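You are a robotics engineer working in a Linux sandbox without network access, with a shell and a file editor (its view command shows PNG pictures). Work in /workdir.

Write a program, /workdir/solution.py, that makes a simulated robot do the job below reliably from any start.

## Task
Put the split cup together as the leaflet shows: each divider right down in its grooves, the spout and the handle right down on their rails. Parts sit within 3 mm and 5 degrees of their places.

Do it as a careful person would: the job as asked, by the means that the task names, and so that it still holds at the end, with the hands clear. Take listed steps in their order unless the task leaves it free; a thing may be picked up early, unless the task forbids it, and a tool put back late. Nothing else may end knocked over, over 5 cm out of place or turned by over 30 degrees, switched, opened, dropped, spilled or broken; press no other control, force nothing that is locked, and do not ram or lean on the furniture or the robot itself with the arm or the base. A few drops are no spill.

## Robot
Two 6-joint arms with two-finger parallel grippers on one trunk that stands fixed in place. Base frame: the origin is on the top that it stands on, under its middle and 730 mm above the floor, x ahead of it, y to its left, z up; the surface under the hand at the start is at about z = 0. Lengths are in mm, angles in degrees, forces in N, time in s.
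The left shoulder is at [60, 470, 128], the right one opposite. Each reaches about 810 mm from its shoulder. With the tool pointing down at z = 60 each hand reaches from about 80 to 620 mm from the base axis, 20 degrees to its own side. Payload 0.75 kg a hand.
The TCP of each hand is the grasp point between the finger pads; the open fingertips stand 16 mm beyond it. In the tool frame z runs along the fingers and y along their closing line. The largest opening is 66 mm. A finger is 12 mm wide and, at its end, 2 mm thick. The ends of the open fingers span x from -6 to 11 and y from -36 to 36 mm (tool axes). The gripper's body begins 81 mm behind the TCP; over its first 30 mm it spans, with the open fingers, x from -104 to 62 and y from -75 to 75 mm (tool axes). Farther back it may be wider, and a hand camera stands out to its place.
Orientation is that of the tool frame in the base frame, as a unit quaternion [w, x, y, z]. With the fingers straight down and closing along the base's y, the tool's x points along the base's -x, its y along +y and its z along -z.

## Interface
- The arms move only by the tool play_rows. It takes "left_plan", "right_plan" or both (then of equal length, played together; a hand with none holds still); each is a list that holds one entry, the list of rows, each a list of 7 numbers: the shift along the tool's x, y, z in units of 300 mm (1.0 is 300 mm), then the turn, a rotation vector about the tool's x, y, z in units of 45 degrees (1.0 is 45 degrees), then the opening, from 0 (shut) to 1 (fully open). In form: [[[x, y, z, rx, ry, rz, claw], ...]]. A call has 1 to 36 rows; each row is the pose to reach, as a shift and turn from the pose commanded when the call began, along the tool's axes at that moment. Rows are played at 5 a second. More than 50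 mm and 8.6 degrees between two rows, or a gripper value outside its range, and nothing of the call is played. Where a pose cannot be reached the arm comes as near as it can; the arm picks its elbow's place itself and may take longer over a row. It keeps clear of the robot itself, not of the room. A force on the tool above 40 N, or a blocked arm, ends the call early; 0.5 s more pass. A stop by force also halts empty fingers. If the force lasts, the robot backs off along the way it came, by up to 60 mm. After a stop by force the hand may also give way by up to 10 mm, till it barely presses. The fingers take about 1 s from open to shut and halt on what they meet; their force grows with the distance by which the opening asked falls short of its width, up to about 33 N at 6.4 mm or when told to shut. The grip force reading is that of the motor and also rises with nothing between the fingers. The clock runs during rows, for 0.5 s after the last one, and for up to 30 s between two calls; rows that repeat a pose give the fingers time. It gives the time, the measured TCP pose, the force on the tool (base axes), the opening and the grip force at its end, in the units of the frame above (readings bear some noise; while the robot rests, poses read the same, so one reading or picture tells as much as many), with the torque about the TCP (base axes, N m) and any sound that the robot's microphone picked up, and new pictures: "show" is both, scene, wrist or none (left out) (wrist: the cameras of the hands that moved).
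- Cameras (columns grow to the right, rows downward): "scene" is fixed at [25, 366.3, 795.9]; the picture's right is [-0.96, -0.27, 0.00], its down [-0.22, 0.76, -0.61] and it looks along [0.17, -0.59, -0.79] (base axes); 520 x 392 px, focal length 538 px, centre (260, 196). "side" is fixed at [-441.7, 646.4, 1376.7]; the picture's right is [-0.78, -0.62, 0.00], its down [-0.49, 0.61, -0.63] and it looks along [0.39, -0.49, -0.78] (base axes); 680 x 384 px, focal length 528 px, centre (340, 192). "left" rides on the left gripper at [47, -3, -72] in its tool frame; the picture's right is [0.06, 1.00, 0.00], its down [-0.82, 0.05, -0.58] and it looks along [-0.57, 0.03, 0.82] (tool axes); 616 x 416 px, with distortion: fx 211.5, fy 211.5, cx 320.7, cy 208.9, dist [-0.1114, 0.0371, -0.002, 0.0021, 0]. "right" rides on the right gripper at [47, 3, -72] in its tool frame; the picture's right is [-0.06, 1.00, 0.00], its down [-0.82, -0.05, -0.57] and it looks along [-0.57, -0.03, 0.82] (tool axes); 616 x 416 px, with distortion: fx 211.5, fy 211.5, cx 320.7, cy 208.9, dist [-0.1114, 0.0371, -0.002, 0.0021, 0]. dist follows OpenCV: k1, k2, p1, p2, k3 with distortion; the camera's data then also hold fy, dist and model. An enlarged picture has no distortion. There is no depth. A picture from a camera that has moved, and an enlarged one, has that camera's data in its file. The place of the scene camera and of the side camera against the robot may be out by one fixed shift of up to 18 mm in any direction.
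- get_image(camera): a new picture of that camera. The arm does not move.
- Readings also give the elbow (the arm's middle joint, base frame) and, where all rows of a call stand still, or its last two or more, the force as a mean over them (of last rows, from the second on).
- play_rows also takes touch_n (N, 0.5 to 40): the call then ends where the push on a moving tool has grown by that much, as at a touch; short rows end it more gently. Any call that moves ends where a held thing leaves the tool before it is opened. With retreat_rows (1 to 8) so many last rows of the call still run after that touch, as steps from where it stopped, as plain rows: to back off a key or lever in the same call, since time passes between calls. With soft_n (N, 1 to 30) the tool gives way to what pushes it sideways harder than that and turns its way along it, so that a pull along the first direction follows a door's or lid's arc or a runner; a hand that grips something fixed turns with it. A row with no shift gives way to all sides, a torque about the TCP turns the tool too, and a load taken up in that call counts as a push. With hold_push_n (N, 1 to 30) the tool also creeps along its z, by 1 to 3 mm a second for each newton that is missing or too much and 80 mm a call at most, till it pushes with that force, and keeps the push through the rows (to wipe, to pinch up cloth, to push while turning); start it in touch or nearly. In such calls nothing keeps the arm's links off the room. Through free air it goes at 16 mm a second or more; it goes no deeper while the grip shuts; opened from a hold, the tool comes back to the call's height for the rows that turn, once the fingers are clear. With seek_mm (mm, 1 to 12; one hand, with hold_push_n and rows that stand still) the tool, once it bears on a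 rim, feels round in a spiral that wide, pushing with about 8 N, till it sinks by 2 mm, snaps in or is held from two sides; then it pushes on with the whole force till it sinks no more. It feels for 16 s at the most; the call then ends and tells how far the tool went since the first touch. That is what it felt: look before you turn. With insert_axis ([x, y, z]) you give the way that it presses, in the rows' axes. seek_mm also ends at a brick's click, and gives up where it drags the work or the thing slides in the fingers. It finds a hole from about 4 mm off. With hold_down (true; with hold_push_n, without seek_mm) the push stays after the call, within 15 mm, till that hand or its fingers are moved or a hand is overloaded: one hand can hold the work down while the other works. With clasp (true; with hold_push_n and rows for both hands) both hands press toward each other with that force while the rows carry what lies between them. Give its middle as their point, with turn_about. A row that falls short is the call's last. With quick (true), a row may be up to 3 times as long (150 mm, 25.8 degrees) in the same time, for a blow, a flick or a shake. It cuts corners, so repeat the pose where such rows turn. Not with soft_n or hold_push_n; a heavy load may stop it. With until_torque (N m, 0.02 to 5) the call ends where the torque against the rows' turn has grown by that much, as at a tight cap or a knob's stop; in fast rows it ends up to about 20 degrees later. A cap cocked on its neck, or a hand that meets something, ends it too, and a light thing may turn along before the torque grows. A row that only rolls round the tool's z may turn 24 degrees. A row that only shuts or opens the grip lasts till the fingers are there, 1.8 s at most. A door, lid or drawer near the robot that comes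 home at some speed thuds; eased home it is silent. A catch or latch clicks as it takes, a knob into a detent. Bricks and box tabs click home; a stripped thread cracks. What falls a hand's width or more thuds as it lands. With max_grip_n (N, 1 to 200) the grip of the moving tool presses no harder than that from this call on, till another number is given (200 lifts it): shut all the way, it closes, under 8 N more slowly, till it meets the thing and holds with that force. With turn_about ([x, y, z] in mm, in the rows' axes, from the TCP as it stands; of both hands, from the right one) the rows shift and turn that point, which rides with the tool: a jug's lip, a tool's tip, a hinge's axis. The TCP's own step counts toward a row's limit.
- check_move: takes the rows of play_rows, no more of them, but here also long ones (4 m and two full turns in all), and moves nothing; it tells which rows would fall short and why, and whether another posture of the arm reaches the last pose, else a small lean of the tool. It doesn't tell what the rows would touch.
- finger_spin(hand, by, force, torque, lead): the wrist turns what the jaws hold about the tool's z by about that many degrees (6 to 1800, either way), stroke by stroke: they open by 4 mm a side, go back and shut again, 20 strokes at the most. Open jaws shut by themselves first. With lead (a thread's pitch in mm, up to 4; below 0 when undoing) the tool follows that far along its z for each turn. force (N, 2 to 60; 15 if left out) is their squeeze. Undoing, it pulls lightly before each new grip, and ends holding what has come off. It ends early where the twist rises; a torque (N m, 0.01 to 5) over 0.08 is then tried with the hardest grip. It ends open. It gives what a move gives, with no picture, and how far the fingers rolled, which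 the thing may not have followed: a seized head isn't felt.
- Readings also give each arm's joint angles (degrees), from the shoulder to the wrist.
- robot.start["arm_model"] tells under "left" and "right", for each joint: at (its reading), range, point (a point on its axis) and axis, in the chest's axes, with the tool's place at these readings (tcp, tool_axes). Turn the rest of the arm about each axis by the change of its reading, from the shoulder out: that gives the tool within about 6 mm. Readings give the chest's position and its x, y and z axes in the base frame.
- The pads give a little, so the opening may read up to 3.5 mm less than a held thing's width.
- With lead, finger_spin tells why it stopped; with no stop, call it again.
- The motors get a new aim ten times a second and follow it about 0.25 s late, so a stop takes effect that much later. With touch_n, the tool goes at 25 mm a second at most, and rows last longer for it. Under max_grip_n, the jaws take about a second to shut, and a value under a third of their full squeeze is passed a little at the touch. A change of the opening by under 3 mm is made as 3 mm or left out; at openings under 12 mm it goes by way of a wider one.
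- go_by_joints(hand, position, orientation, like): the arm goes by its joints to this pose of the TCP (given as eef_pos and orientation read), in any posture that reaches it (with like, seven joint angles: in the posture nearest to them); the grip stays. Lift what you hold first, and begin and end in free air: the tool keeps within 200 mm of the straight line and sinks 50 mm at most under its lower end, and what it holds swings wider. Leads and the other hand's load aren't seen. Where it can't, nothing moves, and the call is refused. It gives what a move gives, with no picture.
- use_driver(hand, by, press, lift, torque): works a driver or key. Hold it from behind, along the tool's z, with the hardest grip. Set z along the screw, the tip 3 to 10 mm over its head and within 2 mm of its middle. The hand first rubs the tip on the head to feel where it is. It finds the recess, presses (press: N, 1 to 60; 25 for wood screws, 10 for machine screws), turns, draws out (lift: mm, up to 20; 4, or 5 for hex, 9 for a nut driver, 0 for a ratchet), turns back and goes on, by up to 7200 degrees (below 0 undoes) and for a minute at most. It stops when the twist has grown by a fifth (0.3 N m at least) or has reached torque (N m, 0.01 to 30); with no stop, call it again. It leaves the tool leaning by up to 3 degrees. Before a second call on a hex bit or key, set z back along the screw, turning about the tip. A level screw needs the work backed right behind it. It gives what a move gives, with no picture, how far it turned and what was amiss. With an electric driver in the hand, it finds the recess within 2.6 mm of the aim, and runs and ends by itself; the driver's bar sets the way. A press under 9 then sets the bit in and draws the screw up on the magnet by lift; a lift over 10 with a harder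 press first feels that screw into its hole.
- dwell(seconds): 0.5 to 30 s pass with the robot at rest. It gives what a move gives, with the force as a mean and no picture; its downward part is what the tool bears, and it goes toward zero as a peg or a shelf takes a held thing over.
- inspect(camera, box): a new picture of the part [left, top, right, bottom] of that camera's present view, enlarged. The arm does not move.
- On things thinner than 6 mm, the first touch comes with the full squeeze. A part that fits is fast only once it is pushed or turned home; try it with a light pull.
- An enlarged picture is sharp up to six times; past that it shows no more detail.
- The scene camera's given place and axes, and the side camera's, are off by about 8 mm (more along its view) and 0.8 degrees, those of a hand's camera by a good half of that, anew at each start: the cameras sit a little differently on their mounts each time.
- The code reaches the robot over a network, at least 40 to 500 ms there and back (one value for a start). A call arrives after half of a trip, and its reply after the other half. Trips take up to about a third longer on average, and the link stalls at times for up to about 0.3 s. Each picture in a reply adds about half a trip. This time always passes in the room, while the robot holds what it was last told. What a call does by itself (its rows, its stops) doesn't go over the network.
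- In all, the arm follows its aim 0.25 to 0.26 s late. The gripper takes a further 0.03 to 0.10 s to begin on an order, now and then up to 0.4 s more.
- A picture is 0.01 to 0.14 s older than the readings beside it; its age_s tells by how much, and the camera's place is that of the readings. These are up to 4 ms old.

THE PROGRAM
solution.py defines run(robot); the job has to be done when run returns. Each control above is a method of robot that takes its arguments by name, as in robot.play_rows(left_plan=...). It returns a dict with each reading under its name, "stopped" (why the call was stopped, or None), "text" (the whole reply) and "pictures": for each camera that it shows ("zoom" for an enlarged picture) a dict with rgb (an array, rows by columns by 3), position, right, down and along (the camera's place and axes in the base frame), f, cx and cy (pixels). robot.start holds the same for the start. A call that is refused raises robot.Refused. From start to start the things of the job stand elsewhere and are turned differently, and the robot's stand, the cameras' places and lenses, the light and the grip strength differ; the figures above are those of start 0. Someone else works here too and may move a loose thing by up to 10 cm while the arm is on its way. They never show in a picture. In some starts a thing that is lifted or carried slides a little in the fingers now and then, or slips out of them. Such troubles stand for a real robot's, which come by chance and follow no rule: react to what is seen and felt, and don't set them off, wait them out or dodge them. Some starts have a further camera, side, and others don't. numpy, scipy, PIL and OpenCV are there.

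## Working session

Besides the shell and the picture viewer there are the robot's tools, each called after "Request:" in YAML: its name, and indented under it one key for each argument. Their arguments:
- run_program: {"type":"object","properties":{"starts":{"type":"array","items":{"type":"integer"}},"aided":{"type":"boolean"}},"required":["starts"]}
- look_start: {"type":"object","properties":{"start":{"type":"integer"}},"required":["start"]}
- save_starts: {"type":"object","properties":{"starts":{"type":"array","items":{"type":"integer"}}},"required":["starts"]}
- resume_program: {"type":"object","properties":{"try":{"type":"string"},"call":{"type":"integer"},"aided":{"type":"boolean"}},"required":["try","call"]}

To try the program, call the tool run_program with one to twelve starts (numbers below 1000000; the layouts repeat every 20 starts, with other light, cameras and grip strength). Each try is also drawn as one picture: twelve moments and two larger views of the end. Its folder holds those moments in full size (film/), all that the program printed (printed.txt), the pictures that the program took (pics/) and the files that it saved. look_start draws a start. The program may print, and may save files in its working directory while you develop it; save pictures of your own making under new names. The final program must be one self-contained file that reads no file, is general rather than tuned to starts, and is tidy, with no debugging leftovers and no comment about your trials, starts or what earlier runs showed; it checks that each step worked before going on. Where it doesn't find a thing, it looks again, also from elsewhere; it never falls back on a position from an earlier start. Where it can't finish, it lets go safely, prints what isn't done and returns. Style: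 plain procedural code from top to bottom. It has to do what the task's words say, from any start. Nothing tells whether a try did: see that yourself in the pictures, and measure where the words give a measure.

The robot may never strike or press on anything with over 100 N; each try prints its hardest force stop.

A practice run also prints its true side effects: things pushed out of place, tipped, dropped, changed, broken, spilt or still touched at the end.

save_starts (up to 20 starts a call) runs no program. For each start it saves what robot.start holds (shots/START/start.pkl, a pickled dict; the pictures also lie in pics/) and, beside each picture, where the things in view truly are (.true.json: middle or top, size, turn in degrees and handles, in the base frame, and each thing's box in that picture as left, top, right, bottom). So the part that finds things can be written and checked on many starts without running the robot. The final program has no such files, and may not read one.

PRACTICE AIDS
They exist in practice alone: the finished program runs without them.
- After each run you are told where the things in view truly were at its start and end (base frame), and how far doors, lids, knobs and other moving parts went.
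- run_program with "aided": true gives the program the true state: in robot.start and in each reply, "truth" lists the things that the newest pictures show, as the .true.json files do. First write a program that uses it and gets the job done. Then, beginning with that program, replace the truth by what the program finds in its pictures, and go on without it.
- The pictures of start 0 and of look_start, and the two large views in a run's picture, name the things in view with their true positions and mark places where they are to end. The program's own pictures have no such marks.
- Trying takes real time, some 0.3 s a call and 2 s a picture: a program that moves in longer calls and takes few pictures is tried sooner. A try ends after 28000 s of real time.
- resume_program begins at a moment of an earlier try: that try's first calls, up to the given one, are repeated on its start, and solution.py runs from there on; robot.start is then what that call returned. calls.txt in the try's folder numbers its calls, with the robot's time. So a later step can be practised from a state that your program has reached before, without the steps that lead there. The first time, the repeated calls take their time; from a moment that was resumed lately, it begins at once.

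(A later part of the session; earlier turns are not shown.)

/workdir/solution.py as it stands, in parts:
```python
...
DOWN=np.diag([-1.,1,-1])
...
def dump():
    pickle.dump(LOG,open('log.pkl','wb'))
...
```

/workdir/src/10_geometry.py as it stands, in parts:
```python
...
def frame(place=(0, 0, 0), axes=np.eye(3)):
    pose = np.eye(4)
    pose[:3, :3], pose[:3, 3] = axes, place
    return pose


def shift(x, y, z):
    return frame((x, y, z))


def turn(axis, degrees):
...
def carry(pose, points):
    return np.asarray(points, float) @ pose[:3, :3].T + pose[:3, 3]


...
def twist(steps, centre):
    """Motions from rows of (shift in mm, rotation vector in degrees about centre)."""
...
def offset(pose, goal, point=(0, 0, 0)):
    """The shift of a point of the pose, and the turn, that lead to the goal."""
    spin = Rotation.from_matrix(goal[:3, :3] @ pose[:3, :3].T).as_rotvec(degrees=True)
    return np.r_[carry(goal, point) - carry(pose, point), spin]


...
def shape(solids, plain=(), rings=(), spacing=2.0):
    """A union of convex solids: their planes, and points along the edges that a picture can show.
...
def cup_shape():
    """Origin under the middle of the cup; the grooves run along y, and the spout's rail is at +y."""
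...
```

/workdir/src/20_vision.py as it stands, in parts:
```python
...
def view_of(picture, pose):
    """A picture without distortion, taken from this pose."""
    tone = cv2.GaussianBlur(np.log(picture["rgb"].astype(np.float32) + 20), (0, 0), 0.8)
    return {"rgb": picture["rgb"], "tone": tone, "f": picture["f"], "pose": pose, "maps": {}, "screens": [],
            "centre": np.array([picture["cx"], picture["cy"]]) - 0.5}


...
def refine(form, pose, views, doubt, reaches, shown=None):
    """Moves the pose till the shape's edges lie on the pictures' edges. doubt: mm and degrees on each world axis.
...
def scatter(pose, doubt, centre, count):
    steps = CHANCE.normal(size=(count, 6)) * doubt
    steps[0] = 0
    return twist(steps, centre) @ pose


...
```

```bash
cd /workdir; cat > src/30_arm.py <<'E'
# ---------------------------------------------------------------- the arms

LOW = np.array([-170, -88, 14, -110, 16, -168])
HIGH = np.array([170, 76, 158, 110, 120, 168])
SAG = np.array([0, 0.16, 0.15, 0.9, 0.5, 0])                 # degrees a joint gives for each N m
STICK = np.array([0.27, 0.6, 0.5, 0.17, 0.15, 0.3])          # degrees a joint trails its order


def chain(arm, angles, true=True):
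    """The frames of the six joints and of the tool."""
    pose, frames = frame(arm["shoulder"] + true * arm["errors"][6:9]), []
    for axis, angle, length in zip("zyyzyz", angles, arm["links"]):
        frames.append(pose @ turn(axis, angle))
        pose = frames[-1] @ shift(0, 0, length)
    return frames + [pose]


def angles_for(arm, pose, true=True):
    """The joint angles that give this tool pose, or None where the arm is too short."""
    upper, fore, hand = arm["links"][[1, 2, 5]]
    wrist = carry(pose, (0, 0, -hand)) - arm["shoulder"] - true * arm["errors"][6:9]
    cosine = (wrist @ wrist - upper ** 2 - fore ** 2) / (2 * upper * fore)
    if abs(cosine) >= 1:
        return None
    bend = np.arccos(cosine)
    lean = np.arctan2(norm(wrist[:2]), wrist[2]) - np.arctan2(fore * np.sin(bend), upper + fore * cosine)
    waist, lean, bend = np.degrees([np.arctan2(wrist[1], wrist[0]), lean, bend])
    rest = (turn("z", waist) @ turn("y", lean + bend))[:3, :3].T @ pose[:3, :3]
    roll, pitch, spin = np.arctan2(rest[1, 2], rest[0, 2]), np.arccos(min(rest[2, 2], 1)), np.arctan2(rest[2, 1], -rest[2, 0])
    return np.r_[waist, lean, bend, np.degrees([roll, pitch, spin])]


def reach(arm, pose):
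    """The true joint angles for a pose that lies well within the joints' ranges, else None."""
    angles = angles_for(arm, pose)
    if angles is not None and (angles - arm["errors"][:6] > LOW).all() and (angles - arm["errors"][:6] < HIGH).all():
        return angles
    return None


def jacobian(frames, point):
    """How a point and the tool move for one degree of each joint."""
    axes = np.array([pose[:3, "xyz".index(axis)] for pose, axis in zip(frames, "zyyzyz")])
    levers = point - np.array([pose[:3, 3] for pose in frames[:6]])
    return np.c_[np.radians(np.cross(axes, levers)), axes].T


def sag(arm, angles):
    """How far the joints sink under the arm's weight."""
    frames = chain(arm, angles, False)
    masses = ((1, 0.8, carry(frames[1], (0, 0, 150))), (2, 0.8, carry(frames[2], (0, 0, 150))),
              (5, 0.85, carry(frames[6], (-15, 0, -115))))
    return SAG * sum(np.degrees(jacobian(frames, place)[2]) * -9.81e-3 * mass * (np.arange(6) <= joint)
                     for joint, mass, place in masses)


def read_pose(reply, name):
    return frame(reply[name + "_eef_pos"], Rotation.from_quat(np.roll(reply[name + "_orientation"], -1)).as_matrix())


def take_readings(reply):
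    """Joint angles of both arms, sharpened by the finer reading of the tool's place."""
    for arm in ARMS.values():
        name = arm["name"]
        side = -1 if name == "left" else 1
        angles = np.array(reply[name + "_joint angles"])[[0, 1, 3, 4, 5, 6]] * [side, 1, 1, side, 1, side] + [0, 11.3, -11.3, 0, 0, 0]
        frames = chain(arm, angles, False)
        rows = jacobian(frames, frames[6][:3, 3])[:3]
        arm["read"] = angles + rows.T @ np.linalg.solve(rows @ rows.T + 4 * np.eye(3), reply[name + "_eef_pos"] - frames[6][:3, 3])
        arm["width"] = reply[name + "_gripper_width"]
        arm["force"] = np.array(reply[name + "_contact_force"])


def new_arm(start, name):
    points = np.array(start["arm_model"][name]["point"] + [start["arm_model"][name]["tcp"]])
    links = np.array([0, norm(points[3] - points[1]), norm(points[5] - points[3]), 0, 0, norm(points[7] - points[5])])
    return {"name": name, "shoulder": points[1] + start["chest position"], "links": links, "errors": np.zeros(15),
            "mount": inv(read_pose(start, name)) @ camera_pose(start["pictures"][name]), "sightings": [],
            "bias": np.zeros(6), "stick": STICK.copy(), "opening": 66.0, "load": None}


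def joints(arm):
    return arm["read"] + arm["errors"][:6]


def tool(arm):
    return chain(arm, joints(arm))[6]


def eye_in_tool(arm):
    return arm["mount"] @ twist(arm["errors"][9:], (0, 0, 0))


def follow(arm, path, opening=None, rest=0):
    """Plays a path of true joint angles, ordering ahead by the joints' sag and friction. False if it was stopped."""
    arm["opening"] = arm["opening"] if opening is None else float(np.clip(opening, 0, 66))
    before = last = arm["read"]
    slack = arm["order"] - before + sag(arm, before)
    way, orders = np.zeros(6), []
    for angles in np.array(path) - arm["errors"][:6]:
        moving = abs(angles - last) > 0.02
        way = np.where(moving, np.sign(angles - last), way)
        slack = np.where(moving, arm["bias"] + way * arm["stick"], slack)
        last = np.where(moving, angles, last)
        order, earlier = last - sag(arm, last) + slack, orders[-1] if orders else arm["order"]
        step = offset(chain(arm, earlier, False)[6], chain(arm, order, False)[6])
        orders.extend(np.linspace(earlier, order, 2 + int(max(norm(step[:3]) / 45, norm(step[3:]) / 8)))[1:])
    orders += orders[-1:] * rest
    for first in range(0, len(orders), 36):
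        back = inv(chain(arm, arm["order"], False)[6])
        rows = [[*(offset(np.eye(4), back @ chain(arm, order, False)[6]) / [300, 300, 300, 45, 45, 45]).tolist(),
                 arm["opening"] / 66] for order in orders[first:first + 36]]
        reply = ROBOT["is"].play_rows(**{arm["name"] + "_plan": [rows]})
        take_readings(reply)
        arm["order"] = orders[first:first + 36][-1]
        MOVES.append((arm["name"], reply["t"], arm["order"], arm["read"], way, sag(arm, arm["read"]), arm["force"], arm["width"], last))  #dbg
        if reply["stopped"] or "out of reach" in reply["text"]:
            log("STOPPED", reply["stopped"], [l for l in reply["text"].split("\n") if len(l) > 70])  #dbg
            arm["order"] = arm["read"] - sag(arm, arm["read"]) + arm["bias"]
            return False
    way = way * ((arm["read"] - before) * way > 0.08)
    surprise = np.clip((last - arm["read"]) * abs(way), -0.4, 0.4)
    arm["bias"] = np.clip(arm["bias"] + 0.35 * surprise, -STICK, STICK)
    arm["stick"] = np.clip(arm["stick"] + 0.2 * way * surprise, 0.4 * STICK, 1.6 * STICK)
    return True


def eased(start, end, count):
    return [start + (end - start) * (1 - np.cos(np.pi * k / count)) / 2 for k in range(1, count + 1)]


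def swing(arm, start, end):
    """A path that is straight in the joints."""
    length = norm(chain(arm, end)[6][:3, 3] - chain(arm, start)[6][:3, 3])
    return eased(start, end, 2 + int(max(length / 25, abs(end - start).max() / 5)))


def line(arm, start, end, pace=15):
    """A path that is straight for the tool, or None where some of it is out of reach."""
    step = offset(start, end)
    count = 1 + int(max(norm(step[:3]) / pace, norm(step[3:]) / 4) * np.pi / 2)
    path = [angles_for(arm, twist(part, start[:3, 3]) @ start) for part in eased(0 * step, step, count)]
    if any(angles is None for angles in path) or abs(np.diff(path, axis=0)).max(initial=0) > 40:
        return None
    return path


def settle(arm, goal, point=(0, 0, 0), near=0.4, turned=0.5, tries=8):
    """Small steps till a point of the tool is over its goal. The wrist, which sticks least, does the finest part."""
    weights = np.array([1, 1, 0.3, 1.2, 1.2, 1.2])
    for _ in range(tries):
        frames = chain(arm, joints(arm))
        error = offset(frames[6], goal, point)
        if norm(error[:2]) < near and abs(error[2]) < 3 * near and norm(error[3:]) < turned:
            return True
        rows, free = jacobian(frames, carry(frames[6], point)) * weights[:, None], np.ones(6)
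        for least in (0, np.array([0.12, 0.12, 0.12, 0.04, 0.04, 0.08])):
            free = free * (abs(step) > least if np.any(least) else 1)
            step = np.linalg.solve((rows * free).T @ (rows * free) + 0.05 * np.eye(6), (rows * free).T @ (error * weights))
        if not follow(arm, [joints(arm) + step]):
            break
    return False


def calibrate(arm):
    """Joint offsets, the base's shift and the camera's mount, from the places where the camera was found to be."""
    def misfit(errors):
        trial = dict(arm, errors=errors)
        gaps = [offset(chain(trial, read + errors[:6])[6] @ eye_in_tool(trial), seen) for read, seen in arm["sightings"]]
        gaps = np.array(gaps) / [0.5, 0.5, 0.5, 0.15, 0.15, 0.15]
        return np.r_[np.ravel(gaps / (1 + (gaps ** 2).sum(1, keepdims=True) / 40) ** 0.25), errors / ERROR_SIZES]

    arm["errors"] = least_squares(misfit, arm["errors"], max_nfev=12).x


ERROR_SIZES = np.array([1.2, 1.2, 1.5, 2.5, 3, 3, 15, 15, 15, 3, 3, 5, 0.5, 0.5, 0.5])
ARMS, ROBOT = {}, {}


def camera_pose(picture):
    return frame(picture["position"], Rotation.from_matrix(np.c_[picture["right"], picture["down"], picture["along"]]).as_matrix())


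MOVES, PICS = [], []  #dbg
def log(*a):  #dbg
    np.set_printoptions(precision=2, suppress=True, linewidth=200)  #dbg
    with open("log.txt", "a") as f: print(*a, file=f)  #dbg
E
cat > dev/e4.py <<'E'
def snap(name,centre,radius,tag):
    robot=ROBOT['is']; pic=robot.start['pictures'][name]
    pose=tool(ARMS[name])@eye_in_tool(ARMS[name]) if name in ARMS else camera_pose(pic)
    l=carry(inv(pose),centre); xy=l[:2]/l[2]+radius/l[2]*np.array([[1,0],[-1,0],[0,1],[0,-1]])
    k=pic.get('dist',[0,0]); r2=(xy**2).sum(1,keepdims=True); s=xy*(1+k[0]*r2+k[1]*r2**2)*pic['f']+[pic['cx'],pic['cy']]
    size=np.array(pic['rgb'].shape[1::-1]); half=size/2*np.clip((np.ptp(s,axis=0)/size).max(),1/6,1); m=np.clip((s.min(0)+s.max(0))/2,half,size-half)
    r=robot.inspect(camera=name,box=np.r_[m-half,m+half].tolist()); z=r['pictures']['zoom']
    PICS.append(dict(tag=tag,pic=z,pose=pose,cam=name,arms={n:dict(read=a['read'],tool=tool(a),width=a['width']) for n,a in ARMS.items()}))
    return view_of(z,pose)
def aim(arm,target,az,el,dist,roll):
    eye=frame(target)@turn('z',az)@turn('y',-el)@shift(dist,0,0)@turn('y',-90)@turn('z',roll)@turn('y',15)@shift(-47,0,72)
    return eye
def run(robot):
    ROBOT['is']=robot; rng=np.random.default_rng(1)
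    for n in('left','right'): ARMS[n]=new_arm(robot.start,n)
    take_readings(robot.start)
    for a in ARMS.values(): a['order']=a['read']-sag(a,a['read'])
    cup=frame(np.array([t['centre'] for t in robot.start['truth'] if t['name']=='split cup'][0])*[1,1,0]+[0,0,11])
    C=cup_shape(); rim=C['edges'][C['edges'][:,0,2]>79.5]; DOWN=turn('y',180)
    def go(a,q): follow(a,swing(a,joints(a),q),rest=2)
    park=lambda a: go(a,reach(a,shift(250,a['shoulder'][1]*.85,300)@DOWN))
    for a in ARMS.values(): park(a)
    for a in ARMS.values():
        s=np.sign(a['shoulder'][1])
        for az,el,d,roll in((90,75,200,0),(90,50,200,180),(50,55,210,90),(140,55,210,-90),(90,80,190,150),(120,50,230,20)):
            for dr in(0,20,-20,40,-40,60,-60,90,-90):
                q=reach(a,aim(a,carry(cup,(0,0,70)),s*az,el,d,roll+dr))
                if q is not None: break
            else: log('none'); continue
            go(a,q); v=snap(a['name'],carry(cup,(0,0,55)),80,'cal')
            p,ql=fit(C,scatter(cup,[8,8,8,4,4,4] if not a['sightings'] else [4,4,4,1.5,1.5,1.5],v['pose'][:3,3],3000),[v],[15,15,15,6,6,6],blurs=(12,6,3),lead=rim)
            p,ql=max((refine(C,p@turn('z',y),[v],[15,15,15,6,6,6],(8,6,5,4,3,3)) for y in range(-14,15,2)),key=lambda r:r[1])
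            seen=cup@inv(p)@v['pose']; log(a['name'],ql,offset(v['pose'],seen))
            if ql>.8: a['sightings'].append((a['read'],seen)); calibrate(a); log('   ',a['errors'])
        base=cup@shift(0,0,190)@turn('x',-s*25)@turn('z',-s*90)@DOWN; pt=carry(inv(base),carry(cup,(0,0,100)))
        go(a,reach(a,base))
        for k in range(3):
            for i in range(3): take_readings(robot.dwell(seconds=.5)); log('dwell',tool(a)[:3,3],a['read'],a['force'])
            follow(a,[joints(a)+rng.normal(size=6)*.5])
        for k in range(14):
            goal=twist(np.r_[rng.uniform(-3,3,3),rng.uniform(-1,1,3)],base[:3,3])@base; n=len(MOVES)
            ok=settle(a,goal,pt); log('settle',ok,len(MOVES)-n,offset(tool(a),goal,pt))
            if k%3==0:
                for dz in range(2,14,2):
                    g=shift(0,0,-dz)@goal; follow(a,[reach(a,g)]); log('   down',offset(tool(a),g,pt))
        log(a['bias'],a['stick'])
        park(a)
    L,R=ARMS['left'],ARMS['right']; spot=np.array([260,60,230.])
    go(R,reach(R,aim(R,spot+[0,0,40],-100,10,260,180)) if reach(R,aim(R,spot+[0,0,40],-100,10,260,180)) is not None else reach(R,aim(R,spot+[0,0,40],-100,25,260,0)))
    for yaw,op in((-10,66),(80,66),(80,0),(-55,30),(-100,30),(35,10)):
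        q=reach(L,frame(spot)@turn('z',yaw)@DOWN)
        if q is None: log('no',yaw); continue
        follow(L,swing(L,joints(L),q),op,rest=6); snap('right',spot+[0,0,25],55,'finger'); snap('right',spot+[0,0,90],140,'gripper')
    pickle.dump((MOVES,PICS,ARMS),open('log.pkl','wb'))
E
cat src/*.py dev/e4.py > solution.py
```

```text
(no output)
```

Request:
run_program:
  starts: [14]
  aided: true

```text
start 14: the program ran to its end; ended at 385 s after 299 calls; force stops 0; side effects: none; picture: runs/005_start14/film.png
truly, at the start (base frame, mm): narrow divider middle [170.0, -185.0, 58.0], turned -90.0 degrees; medium divider middle [316.0, 160.0, 58.0], turned -90.0 degrees; wide divider middle [170.0, 85.0, 58.0], turned -90.0 degrees; medium divider middle [246.0, -260.0, 58.0], turned -90.0 degrees; narrow divider middle [245.0, 160.0, 58.0], turned -90.0 degrees; cup handle middle [351.0, -77.0, 37.0], turned -118.0 degrees; pouring spout middle [354.0, 25.0, 31.0], turned -15.0 degrees; split cup middle [220.0, -50.0, 51.0], turned -90.0 degrees; cup parts board middle [240.0, -50.0, 18.0], turned -90.0 degrees; split cup leaflet middle [518.0, -24.0, 133.0], turned -89.0 degrees
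truly, at the end (base frame, mm): narrow divider middle [170.0, -185.0, 58.0], turned -90.0 degrees; medium divider middle [316.0, 160.0, 58.0], turned -90.0 degrees; wide divider middle [170.0, 85.0, 58.0], turned -90.0 degrees; medium divider middle [246.0, -260.0, 58.0], turned -90.0 degrees; narrow divider middle [245.0, 160.0, 58.0], turned -90.0 degrees; cup handle middle [351.0, -77.0, 37.0], turned -118.0 degrees; pouring spout middle [354.0, 25.0, 31.0], turned -15.0 degrees; split cup middle [220.0, -50.0, 51.0], turned -90.0 degrees; cup parts board middle [240.0, -50.0, 18.0], turned -90.0 degrees; split cup leaflet middle [518.0, -24.0, 133.0], turned -89.0 degrees
```

```bash
cd /workdir; cat runs/005_start14/log.txt | head -150
```

```text
left 0.925849639546859 [-12.47  -5.86  -0.63  -3.1   -2.64  -1.09]
    [ -0.54  -0.23  -0.34   0.34  -3.02   1.45 -10.12  -0.41  -8.8    0.41  -0.01   0.97   0.1   -0.06  -0.  ]
left 0.9056795131845842 [ 1.09 -1.32  1.87  1.12 -0.77  0.37]
    [ -0.57  -0.21  -0.27   1.12  -2.83   1.01 -10.36  -1.8   -6.43   0.79   0.66   1.89   0.6    0.27   0.2 ]
left 0.9660493827160493 [-1.6   1.74 -0.74 -0.21 -0.19  0.16]
    [ -0.35   0.11  -0.63   1.08  -2.81   1.21 -12.7    0.5   -3.49   0.82  -0.79   4.41   0.54   0.29   0.22]
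left 0.9302071973827699 [ 0.4   0.21 -1.41  0.63  0.31 -0.6 ]
    [ -0.18   0.46  -0.26   0.81  -3.4    1.67 -14.03   1.61   1.61   0.64  -1.41   5.17   0.54   0.36   0.29]
left 0.9343065693430657 [-0.2  -0.31  0.37 -0.08 -0.17  0.02]
    [ -0.19   0.37  -0.23   0.84  -3.37   1.65 -13.88   1.14   0.85   0.62  -1.33   4.82   0.52   0.33   0.27]
left 0.9433368310598111 [-0.11  0.85 -0.84  0.16  0.07 -0.04]
    [ -0.17   0.28  -0.06   0.81  -3.42   1.68 -13.86   0.73   0.64   0.62  -1.15   4.64   0.5    0.34   0.28]
dwell [220.56 -50.95 201.64] [-68.06  33.71  56.02 -10.72  70.42  22.1 ] [-3.2  9.  -2.2]
dwell [220.66 -50.95 201.64] [-68.05  33.71  56.02 -10.71  70.41  22.1 ] [-3.6  8.7 -2.3]
dwell [220.75 -51.03 201.74] [-68.04  33.71  56.   -10.71  70.4   22.1 ] [-3.6  7.6 -2.2]
dwell [220.35 -49.11 196.19] [-67.83  34.04  56.32 -11.21  70.85  22.2 ] [-0.4  0.2  1.7]
dwell [220.36 -49.02 195.98] [-67.83  34.05  56.34 -11.21  70.86  22.2 ] [-0.7 -0.5  2.1]
dwell [220.34 -48.98 195.67] [-67.8   34.05  56.4  -11.3   70.82  22.2 ] [-0.7 -0.6  1.4]
dwell [219.95 -48.86 190.69] [-67.86  34.43  56.61 -11.22  70.8   22.3 ] [-0.5  1.3  1.7]
dwell [219.86 -48.81 190.45] [-67.86  34.45  56.61 -11.22  70.83  22.3 ] [-1.1  2.   1.3]
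dwell [219.73 -48.82 190.16] [-67.89  34.47  56.62 -11.19  70.83  22.4 ] [-0.7  2.7  0.8]
settle True 3 [ 0.08 -0.11 -0.6   0.1  -0.08 -0.06]
   down [-0.33  0.25 -1.02  0.13  0.14  0.11]
   down [ 0.06 -0.07  1.92  0.04  0.   -0.02]
   down [ 0.62 -0.17  0.16 -0.09 -0.1  -0.05]
   down [ 0.76  1.38  0.71  0.24 -0.19 -0.04]
   down [-1.14 -0.09 -1.5   0.1   0.12 -0.03]
   down [ 0.11  0.48 -0.93  0.19  0.09 -0.08]
settle True 6 [ 0.17  0.25 -0.28  0.05 -0.29  0.07]
settle True 4 [ 0.08  0.36 -0.39  0.05  0.2   0.01]
settle False 8 [-1.86 -0.97  1.77 -0.1   0.03 -0.12]
   down [-1.39 -1.32  1.18 -0.16 -0.09 -0.16]
   down [-1.04 -0.12  1.74  0.09 -0.08 -0.01]
   down [-1.79 -0.6   0.15 -0.    0.1  -0.01]
   down [-1.7  -0.04 -1.87  0.11  0.04 -0.04]
   down [-1.56  0.34 -3.15  0.18  0.09 -0.04]
   down [-1.61 -0.06 -0.14  0.1   0.06 -0.19]
settle True 3 [-0.13 -0.04  0.68 -0.05  0.13  0.25]
settle True 3 [ 0.01 -0.14 -1.04  0.04  0.02 -0.03]
settle True 3 [ 0.26  0.17 -0.19 -0.08 -0.16 -0.13]
   down [-1.7  -0.19  1.7  -0.12  0.14 -0.15]
   down [ 0.28  1.5   0.05  0.32 -0.11  0.07]
   down [-1.17  0.66 -1.66  0.14  0.24  0.1 ]
   down [ 0.91  0.4   0.01  0.16 -0.28 -0.05]
   down [ 0.74 -0.13  0.33  0.05 -0.11  0.2 ]
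   down [-1.51  0.34  0.57  0.04  0.2  -0.16]
settle False 8 [-1.25  0.41 -1.53  0.24  0.22 -0.08]
settle True 2 [-0.25 -0.03  0.09  0.08 -0.08 -0.19]
settle False 8 [-0.31  0.23 -1.05  0.09  0.02 -0.16]
   down [ 0.71  1.25 -1.37  0.26 -0.16 -0.13]
   down [0.38 0.26 0.88 0.09 0.09 0.46]
   down [-1.47 -0.31  0.23 -0.05  0.31 -0.1 ]
   down [-1.2   0.66 -1.46  0.14  0.14 -0.26]
   down [-0.96  0.66 -0.87  0.09  0.11 -0.3 ]
   down [-1.25  0.46 -0.96  0.1   0.17 -0.3 ]
settle False 8 [-0.35  1.17 -0.87  0.28  0.11  0.03]
settle True 3 [-0.08  0.31  0.52 -0.05  0.14  0.37]
settle True 3 [-0.15 -0.12  0.16 -0.14  0.1   0.08]
   down [ 0.19 -0.15 -0.05 -0.04 -0.    0.13]
   down [-0.46 -0.05 -0.6   0.19  0.1  -0.03]
   down [-0.16  0.49 -1.82  0.35  0.1  -0.23]
   down [ 0.47  1.1  -1.31  0.33 -0.07  0.05]
   down [-0.58 -0.07  0.41 -0.16 -0.08 -0.07]
   down [ 0.02  1.23 -0.74  0.08 -0.08 -0.08]
settle False 8 [-0.15  0.49 -0.21  0.12  0.11 -0.03]
[-0.1  -0.19 -0.02  0.    0.02 -0.16] [0.29 0.65 0.26 0.09 0.06 0.13]
right 0.9319796954314721 [-4.11  3.23 -2.12  3.06 -0.77 -0.56]
    [ 0.22 -0.26 -0.25  1.29 -2.44 -0.41 -4.71 -1.08 -9.2  -0.18  0.04  1.04  0.12 -0.   -0.01]
right 0.9286463798530955 [-3.2   7.64  3.95  0.08 -1.38 -0.73]
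    [ 0.41 -0.3  -0.37  0.43 -2.85  0.35 -7.14  1.17 -6.29  1.67  2.48  4.98  0.05 -0.56 -0.42]
right 0.9300411522633745 [-0.96 -0.68  0.41  0.28 -0.1  -0.1 ]
    [ -0.34  -0.26  -0.23   0.81  -2.82  -0.53 -10.88   2.29  -3.76   1.69   1.62   6.63   0.07  -0.6   -0.48]
right 0.9417879417879418 [-0.17 -0.22  0.39 -0.09  0.15  0.3 ]
    [ -0.22  -0.1    0.1    0.89  -3.29  -0.63 -10.41   1.25  -0.23   1.7    1.06   7.43   0.09  -0.64  -0.51]
right 0.934560327198364 [ 0.39 -1.06 -0.99  0.16  0.12 -0.07]
    [ -0.27   0.09  -0.1    0.94  -3.3   -0.67 -11.15  -0.5    1.14   1.51   0.07   8.85   0.05  -0.63  -0.51]
right 0.9456635318704284 [-0.05 -0.39 -0.31 -0.17  0.    0.07]
    [ -0.29   0.05   0.04   0.96  -3.39  -0.73 -11.11  -0.15   1.53   1.59   0.12   8.74   0.05  -0.63  -0.51]
dwell [220.24 -50.32 201.65] [ 63.2   14.93  83.15  11.99  63.16 -30.5 ] [-4.1 -6.2 -3.8]
dwell [220.33 -50.23 201.85] [ 63.19  14.93  83.13  11.99  63.15 -30.5 ] [-4.7 -6.3 -2.6]
dwell [220.44 -50.11 201.96] [ 63.19  14.95  83.08  11.99  63.17 -30.5 ] [-3.  -5.4 -2.5]
dwell [214.97 -49.35 201.53] [ 63.69  14.9   83.2   12.39  63.47 -31.  ] [2.6 7.3 1.2]
dwell [214.67 -49.29 201.52] [ 63.72  14.87  83.23  12.4   63.44 -31.  ] [3.9 6.8 1.6]
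dwell [214.49 -49.37 201.51] [ 63.73  14.86  83.25  12.41  63.45 -31.  ] [4.3 7.1 1.1]
dwell [222.27 -50.51 196.21] [ 62.8   15.67  83.09  12.39  63.37 -31.5 ] [-3.6 -6.7 -2.5]
dwell [222.36 -50.42 196.31] [ 62.79  15.68  83.07  12.39  63.36 -31.5 ] [-3.5 -6.4 -3.2]
dwell [222.46 -50.22 196.48] [ 62.79  15.7   83.02  12.4   63.36 -31.5 ] [-3.8 -6.2 -2.4]
settle False 8 [-0.01 -1.26 -0.89 -0.19  0.29 -0.43]
   down [ 1.4  -0.77  1.26  0.05 -0.25  0.12]
   down [ 0.36 -1.03  0.13 -0.12 -0.13  0.05]
   down [-0.47 -0.77 -1.15 -0.21 -0.05  0.19]
   down [-0.26 -0.19 -0.84 -0.14  0.05 -0.03]
   down [ 0.35 -0.07 -0.54 -0.11 -0.03 -0.05]
   down [ 0.3  -0.35 -1.21 -0.02 -0.08 -0.05]
settle False 8 [-0.46  0.3  -0.5   0.15  0.27 -0.15]
settle False 8 [-0.95  0.58  0.08  0.21  0.21 -0.02]
settle True 1 [ 0.16 -0.33 -1.08 -0.04 -0.39 -0.16]
   down [-0.08  0.37 -0.76 -0.31  0.01 -0.06]
   down [ 0.81 -0.85 -1.39 -0.27  0.19 -0.1 ]
   down [ 1.26 -0.73 -1.25 -0.27  0.08 -0.15]
   down [ 0.1  -0.06  0.1   0.11  0.18 -0.08]
   down [-0.15 -0.32 -1.72  0.05  0.18 -0.03]
   down [ 0.98 -1.46 -1.34 -0.2  -0.13 -0.11]
settle False 8 [-0.79 -1.17 -1.63 -0.36  0.17  0.17]
settle True 2 [-0.1   0.21  0.22  0.09  0.06  0.18]
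settle False 8 [-0.67 -0.71 -0.37 -0.19  0.22 -0.24]
   down [-1.23 -1.48 -0.77 -0.16  0.14  0.22]
   down [-1.07 -1.46 -1.97 -0.22  0.15  0.11]
   down [-0.02 -0.64 -0.24 -0.1   0.15 -0.17]
   down [ 0.06 -0.09  0.17 -0.07  0.03  0.08]
   down [ 0.02 -0.31 -0.82 -0.04  0.05 -0.  ]
   down [ 0.13  0.67 -0.8   0.05 -0.01 -0.04]
settle False 8 [-0.59  0.13 -0.51  0.11 -0.07  0.03]
settle False 8 [ 0.72 -1.34 -1.78 -0.18  0.24  0.07]
settle False 8 [-0.04 -0.19 -0.19 -0.08 -0.01  0.11]
   down [-0.8  -1.3  -1.42 -0.18  0.15  0.12]
   down [-0.26 -0.44 -0.93  0.01 -0.05 -0.01]
   down [ 0.21 -0.02  0.44 -0.04 -0.05 -0.18]
   down [-0.36  0.35  1.34 -0.07  0.1  -0.04]
   down [ 0.33  0.24 -0.21  0.06 -0.09 -0.08]
   down [-0.71 -0.04 -0.44 -0.05  0.11  0.04]
settle False 8 [-0.33 -0.48 -1.62 -0.26  0.05 -0.05]
settle True 6 [-0.36 -0.06 -0.   -0.02 -0.35  0.15]
settle False 8 [-0.55  0.82  1.04  0.3   0.15  0.04]
   down [-0.66 -0.69 -1.71 -0.18 -0.1  -0.1 ]
   down [-0.41 -1.15 -0.   -0.22  0.13 -0.06]
   down [ 0.1  -0.74  0.87  0.04 -0.23  0.06]
   down [-0.3  -0.01  0.6   0.09 -0.13  0.05]
   down [-0.1  -0.   -0.11  0.06 -0.13  0.02]
   down [-0.25 -0.32 -0.33 -0.08 -0.    0.02]
settle True 2 [ 0.18  0.   -0.61 -0.17 -0.24  0.26]
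[ 0.06 -0.23  0.25 -0.17 -0.15  0.3 ] [0.27 0.51 0.47 0.08 0.1  0.2 ]
```

```bash
cd /workdir && ls -la . src dev runs && cat src/00_head.py src/10_geometry.py
```

```text
.:
total 396
drwxr-xr-x  9 agent agent   4096 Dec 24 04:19 .
drwxr-xr-x 22 root  root    4096 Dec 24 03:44 ..
-rw-r--r--  1 agent agent 315456 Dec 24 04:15 cal.pkl
-rw-r--r--  1 agent agent    601 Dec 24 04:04 cup_par.txt
drwxr-xr-x  2 agent agent   4096 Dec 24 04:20 dev
-rw-r--r--  1 agent agent    783 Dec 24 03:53 lst.py
-rw-r--r--  1 agent agent    682 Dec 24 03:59 mont.py
drwxr-xr-x  2 agent agent   4096 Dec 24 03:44 pics
drwxr-xr-x  8 agent agent   4096 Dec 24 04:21 runs
drwxr-xr-x 22 agent agent   4096 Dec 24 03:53 shots
-rw-r--r--  1 agent agent  27495 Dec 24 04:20 solution.py
drwxr-xr-x  2 agent agent   4096 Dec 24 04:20 src
drwxr-xr-x  3 agent agent   4096 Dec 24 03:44 start0
-rw-r--r--  1 agent agent    803 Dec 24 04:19 t.py
drwxr-xr-x  2 agent agent   4096 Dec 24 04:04 v

dev:
total 64
drwxr-xr-x 2 agent agent 4096 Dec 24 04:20 .
drwxr-xr-x 9 agent agent 4096 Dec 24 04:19 ..
-rw-r--r-- 1 agent agent  541 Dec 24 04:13 an1.py
-rw-r--r-- 1 agent agent 1745 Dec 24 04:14 an2.py
-rw-r--r-- 1 agent agent 2317 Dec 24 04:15 an3.py
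-rw-r--r-- 1 agent agent  651 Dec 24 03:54 e1.py
-rw-r--r-- 1 agent agent 1382 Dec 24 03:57 e2.py
-rw-r--r-- 1 agent agent 2064 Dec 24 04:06 e3.py
-rw-r--r-- 1 agent agent 3858 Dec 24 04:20 e4.py
-rw-r--r-- 1 agent agent 2277 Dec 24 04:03 fitcup.py
-rw-r--r-- 1 agent agent 2307 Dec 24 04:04 fitparts.py
-rw-r--r-- 1 agent agent 5503 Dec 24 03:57 lib0.py
-rw-r--r-- 1 agent agent  758 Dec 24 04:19 load.py
-rw-r--r-- 1 agent agent 7965 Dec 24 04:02 vis0.py

runs:
total 32
drwxr-xr-x 8 agent agent 4096 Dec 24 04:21 .
drwxr-xr-x 9 agent agent 4096 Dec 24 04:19 ..
drwxr-xr-x 4 agent agent 4096 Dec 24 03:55 002_start3
drwxr-xr-x 4 agent agent 4096 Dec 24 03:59 003_start3
drwxr-xr-x 4 agent agent 4096 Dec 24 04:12 004_start14
drwxr-xr-x 4 agent agent 4096 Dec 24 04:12 004_start22
drwxr-xr-x 4 agent agent 4096 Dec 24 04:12 004_start3
drwxr-xr-x 4 agent agent 4096 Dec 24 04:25 005_start14

src:
total 40
drwxr-xr-x 2 agent agent 4096 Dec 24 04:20 .
drwxr-xr-x 9 agent agent 4096 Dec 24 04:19 ..
-rw-r--r-- 1 agent agent  710 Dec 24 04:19 00_head.py
-rw-r--r-- 1 agent agent 6690 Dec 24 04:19 10_geometry.py
-rw-r--r-- 1 agent agent 7046 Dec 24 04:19 20_vision.py
-rw-r--r-- 1 agent agent 9191 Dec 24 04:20 30_arm.py
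"""Puts the split cup together in the leaflet's order: wide, medium and narrow dividers, spout, handle.

The shapes of the parts are fitted to the edges in enlarged pictures. The cup serves to calibrate both
arms. Each part is measured in the fingers, steered in, let go, pressed down if need be, and checked.
Lengths are in mm and angles in degrees; a pose is a 4 x 4 matrix in the base frame.
"""
import itertools
import pickle, time, traceback  #dbg

import cv2
import numpy as np
from numpy.linalg import inv, norm
from scipy.optimize import least_squares
from scipy.spatial import ConvexHull
from scipy.spatial.transform import Rotation

UP = np.array([0.0, 0.0, 1.0])
CHANCE = np.random.default_rng(0)


# ---------------------------------------------------------------- frames

def frame(place=(0, 0, 0), axes=np.eye(3)):
    pose = np.eye(4)
    pose[:3, :3], pose[:3, 3] = axes, place
    return pose


def shift(x, y, z):
    return frame((x, y, z))


def turn(axis, degrees):
    i, j = {"x": (1, 2), "y": (2, 0), "z": (0, 1)}[axis]
    pose = np.eye(4)
    pose[i, i] = pose[j, j] = np.cos(np.radians(degrees))
    pose[j, i] = np.sin(np.radians(degrees))
    pose[i, j] = -pose[j, i]
    return pose


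def carry(pose, points):
    return np.asarray(points, float) @ pose[:3, :3].T + pose[:3, 3]


def unit(vectors):
    return vectors / (norm(vectors, axis=-1, keepdims=True) + 1e-12)


def twist(steps, centre):
    """Motions from rows of (shift in mm, rotation vector in degrees about centre)."""
    steps = np.asarray(steps, float)
    poses = np.tile(np.eye(4), steps.shape[:-1] + (1, 1))
    poses[..., :3, :3] = Rotation.from_rotvec(steps[..., 3:], degrees=True).as_matrix()
    poses[..., :3, 3] = steps[..., :3] + centre - (poses[..., :3, :3] @ np.asarray(centre, float)[..., None])[..., 0]
    return poses


def offset(pose, goal, point=(0, 0, 0)):
    """The shift of a point of the pose, and the turn, that lead to the goal."""
    spin = Rotation.from_matrix(goal[:3, :3] @ pose[:3, :3].T).as_rotvec(degrees=True)
    return np.r_[carry(goal, point) - carry(pose, point), spin]


def heading(pose):
    return np.degrees(np.arctan2(pose[1, 0], pose[0, 0]))


# ---------------------------------------------------------------- shapes

def slab(x0, x1, y0, y1, z):
    return [[x, y, z] for x in (x0, x1) for y in (y0, y1)]


def box(x0, x1, y0, y1, z0, z1):
    return slab(x0, x1, y0, y1, z0) + slab(x0, x1, y0, y1, z1)


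def plate(half_outline, half_thickness):
    return [[s * x, y, z] for x, z in half_outline for s in (-1, 1) for y in (-half_thickness, half_thickness)]


def depth_outside(planes, points):
    """For each point, how far it lies outside the nearest of some convex solids (below 0: inside)."""
    heights = points @ planes[..., :3].reshape(-1, 3).T + planes[..., 3].ravel()
    return heights.reshape(len(points), *planes.shape[:2]).max(2).min(1)


def shape(solids, plain=(), rings=(), spacing=2.0):
    """A union of convex solids: their planes, and points along the edges that a picture can show.

    Plain solids only hide and block. A ring (radius, height, outward sign) is an edge of a bright rim.
    """
    planes, edges, cloud = [], [], []
    for number, solid in enumerate(list(solids) + list(plain)):
        corners = np.array(solid, float)
        hull = ConvexHull(corners)
        faces = hull.equations[np.unique(hull.equations.round(2), axis=0, return_index=True)[1]]
        planes.append(faces)
        cloud.extend(corners[hull.vertices])
        for i, k in itertools.product(range(len(hull.simplices)), range(3)):
            j = hull.neighbors[i, k]
            one, other = hull.equations[i, :3], hull.equations[j, :3]
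            a, b = corners[np.delete(hull.simplices[i], k)]
            length = norm(b - a)
            if j < i or one @ other > 0.995 or length < 1.2:
                continue
            count = max(1, round(length / (spacing if length < 15 * spacing else 2 * spacing)))
            for part in (np.arange(count) + 0.5) / count:
                cloud.append(a + part * (b - a))
                if number < len(solids):
                    edges.append([cloud[-1], unit(b - a), one, other, np.zeros(3)])
    most = max(len(faces) for faces in planes)
    planes = np.array([np.resize(faces, (most, 4)) for faces in planes])
    edges = np.array(edges).reshape(-1, 5, 3)
    for one, other in ((2, 3), (3, 2)):
        inward = edges[:, other] - edges[:, one] * (edges[:, one] * edges[:, other]).sum(1, keepdims=True)
        edges = edges[depth_outside(planes, edges[:, 0] + 0.15 * edges[:, one] - 0.05 * inward) > 0]
    for (radius, height, sign), angle in itertools.product(rings, np.radians(np.arange(0, 360, 2.5))):
        out = np.array([np.cos(angle), np.sin(angle), 0])
        edges = np.vstack([edges, [[radius * out + height * UP, np.cross(UP, out), UP, sign * out, -sign * out]]])
    cloud = np.array(cloud)
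    return {"planes": planes, "edges": edges, "cloud": cloud, "middle": (cloud.min(0) + cloud.max(0)) / 2}


def cup_shape():
    """Origin under the middle of the cup; the grooves run along y, and the spout's rail is at +y."""
    solids = []
    for (groove, inner), side, end in itertools.product(
            ((0, 35.9), (13, 33.3), (-13, 33.3), (26, 25.3), (-26, 25.3)), (-1, 1), (-1, 1)):
        outer = np.sqrt(42.5 ** 2 - (groove + 3.2 * side) ** 2)
        solids.append([[groove + side * x, end * y, z] for y in (inner, outer)
                       for x, z in ((1.8, 3), (4.4, 3), (1.8, 75), (3.7, 79), (4.4, 79))])
    for end, half, stop, top in ((1, 5.5, 50, 74), (-1, 8, 18, 66)):
        solids.append(box(-half, half, 48.5 * end, 52.5 * end, stop, top - 4)
                      + slab(2 - half, half - 2, 49.7 * end, 51.3 * end, top))
        solids.append(box(-3, 3, 43 * end, 49.5 * end, stop, top - 4) + slab(-1.5, 1.5, 43 * end, 49.5 * end, top))
        solids.append(box(-9, 9, 42.5 * end, 56 * end, 0, stop))
    wall = [[[r * np.cos(a), r * np.sin(a), z] for r in (41.1, 44) for a in np.radians([at, at + 15]) for z in (0, 79.9)]
            for at in range(0, 360, 15)]
    nest = [box(45 * s, 55 * s, -20, 20, 0, 12) for s in (-1, 1)] + [box(-20, 20, 46 * s, 66 * s, 0, 12) for s in (-1, 1)]
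    return shape(solids, wall + nest, rings=((44, 80, 1), (40.9, 80, -1)))


def divider_shape(width):
    """Origin in the middle of the lower edge; the plate lies in x and z."""
    half = width / 2
    return shape([plate([(half - 2, 0), (half, 3), (half, 75)], 1.5), plate([(13, 70), (13, 89), (9, 93)], 1.5)])


def channel(slot, height):
    """The T-slot that slides on a rail; origin under the middle of the slot, the cup's side at -x."""
    solids = [box(2.5, 5.5, -slot - 3, slot + 3, 0, height)]
    for s in (-1, 1):
        solids += [box(-5.5, 5.5, s * slot, s * (slot + 3), 0, height), box(-5.5, -2.5, s * 3.5, s * (slot + 3), 0, height)]
    return solids


def spout_shape():
    walls = [box(-5.5, -5.5, 16 * s, 18.6 * s, 27, 40) + box(19.5, 19.5, 6 * s, 8.6 * s, 27, 34) for s in (-1, 1)]
    floor = box(-5.5, -5.5, -18.6, 18.6, 27, 30) + box(19.5, 19.5, -8.6, 8.6, 27, 30)
    return shape(channel(5.9, 28) + walls + [floor], spacing=1.5)


def handle_shape():
    loop = [box(4.5, 39.9, -7.9, 7.9, 0, 7.7), box(4.5, 39.9, -7.9, 7.9, 44.3, 52), box(30, 39.9, -7.9, 7.9, 7, 45)]
    return shape(channel(8.5, 52) + loop, spacing=1.5)
```

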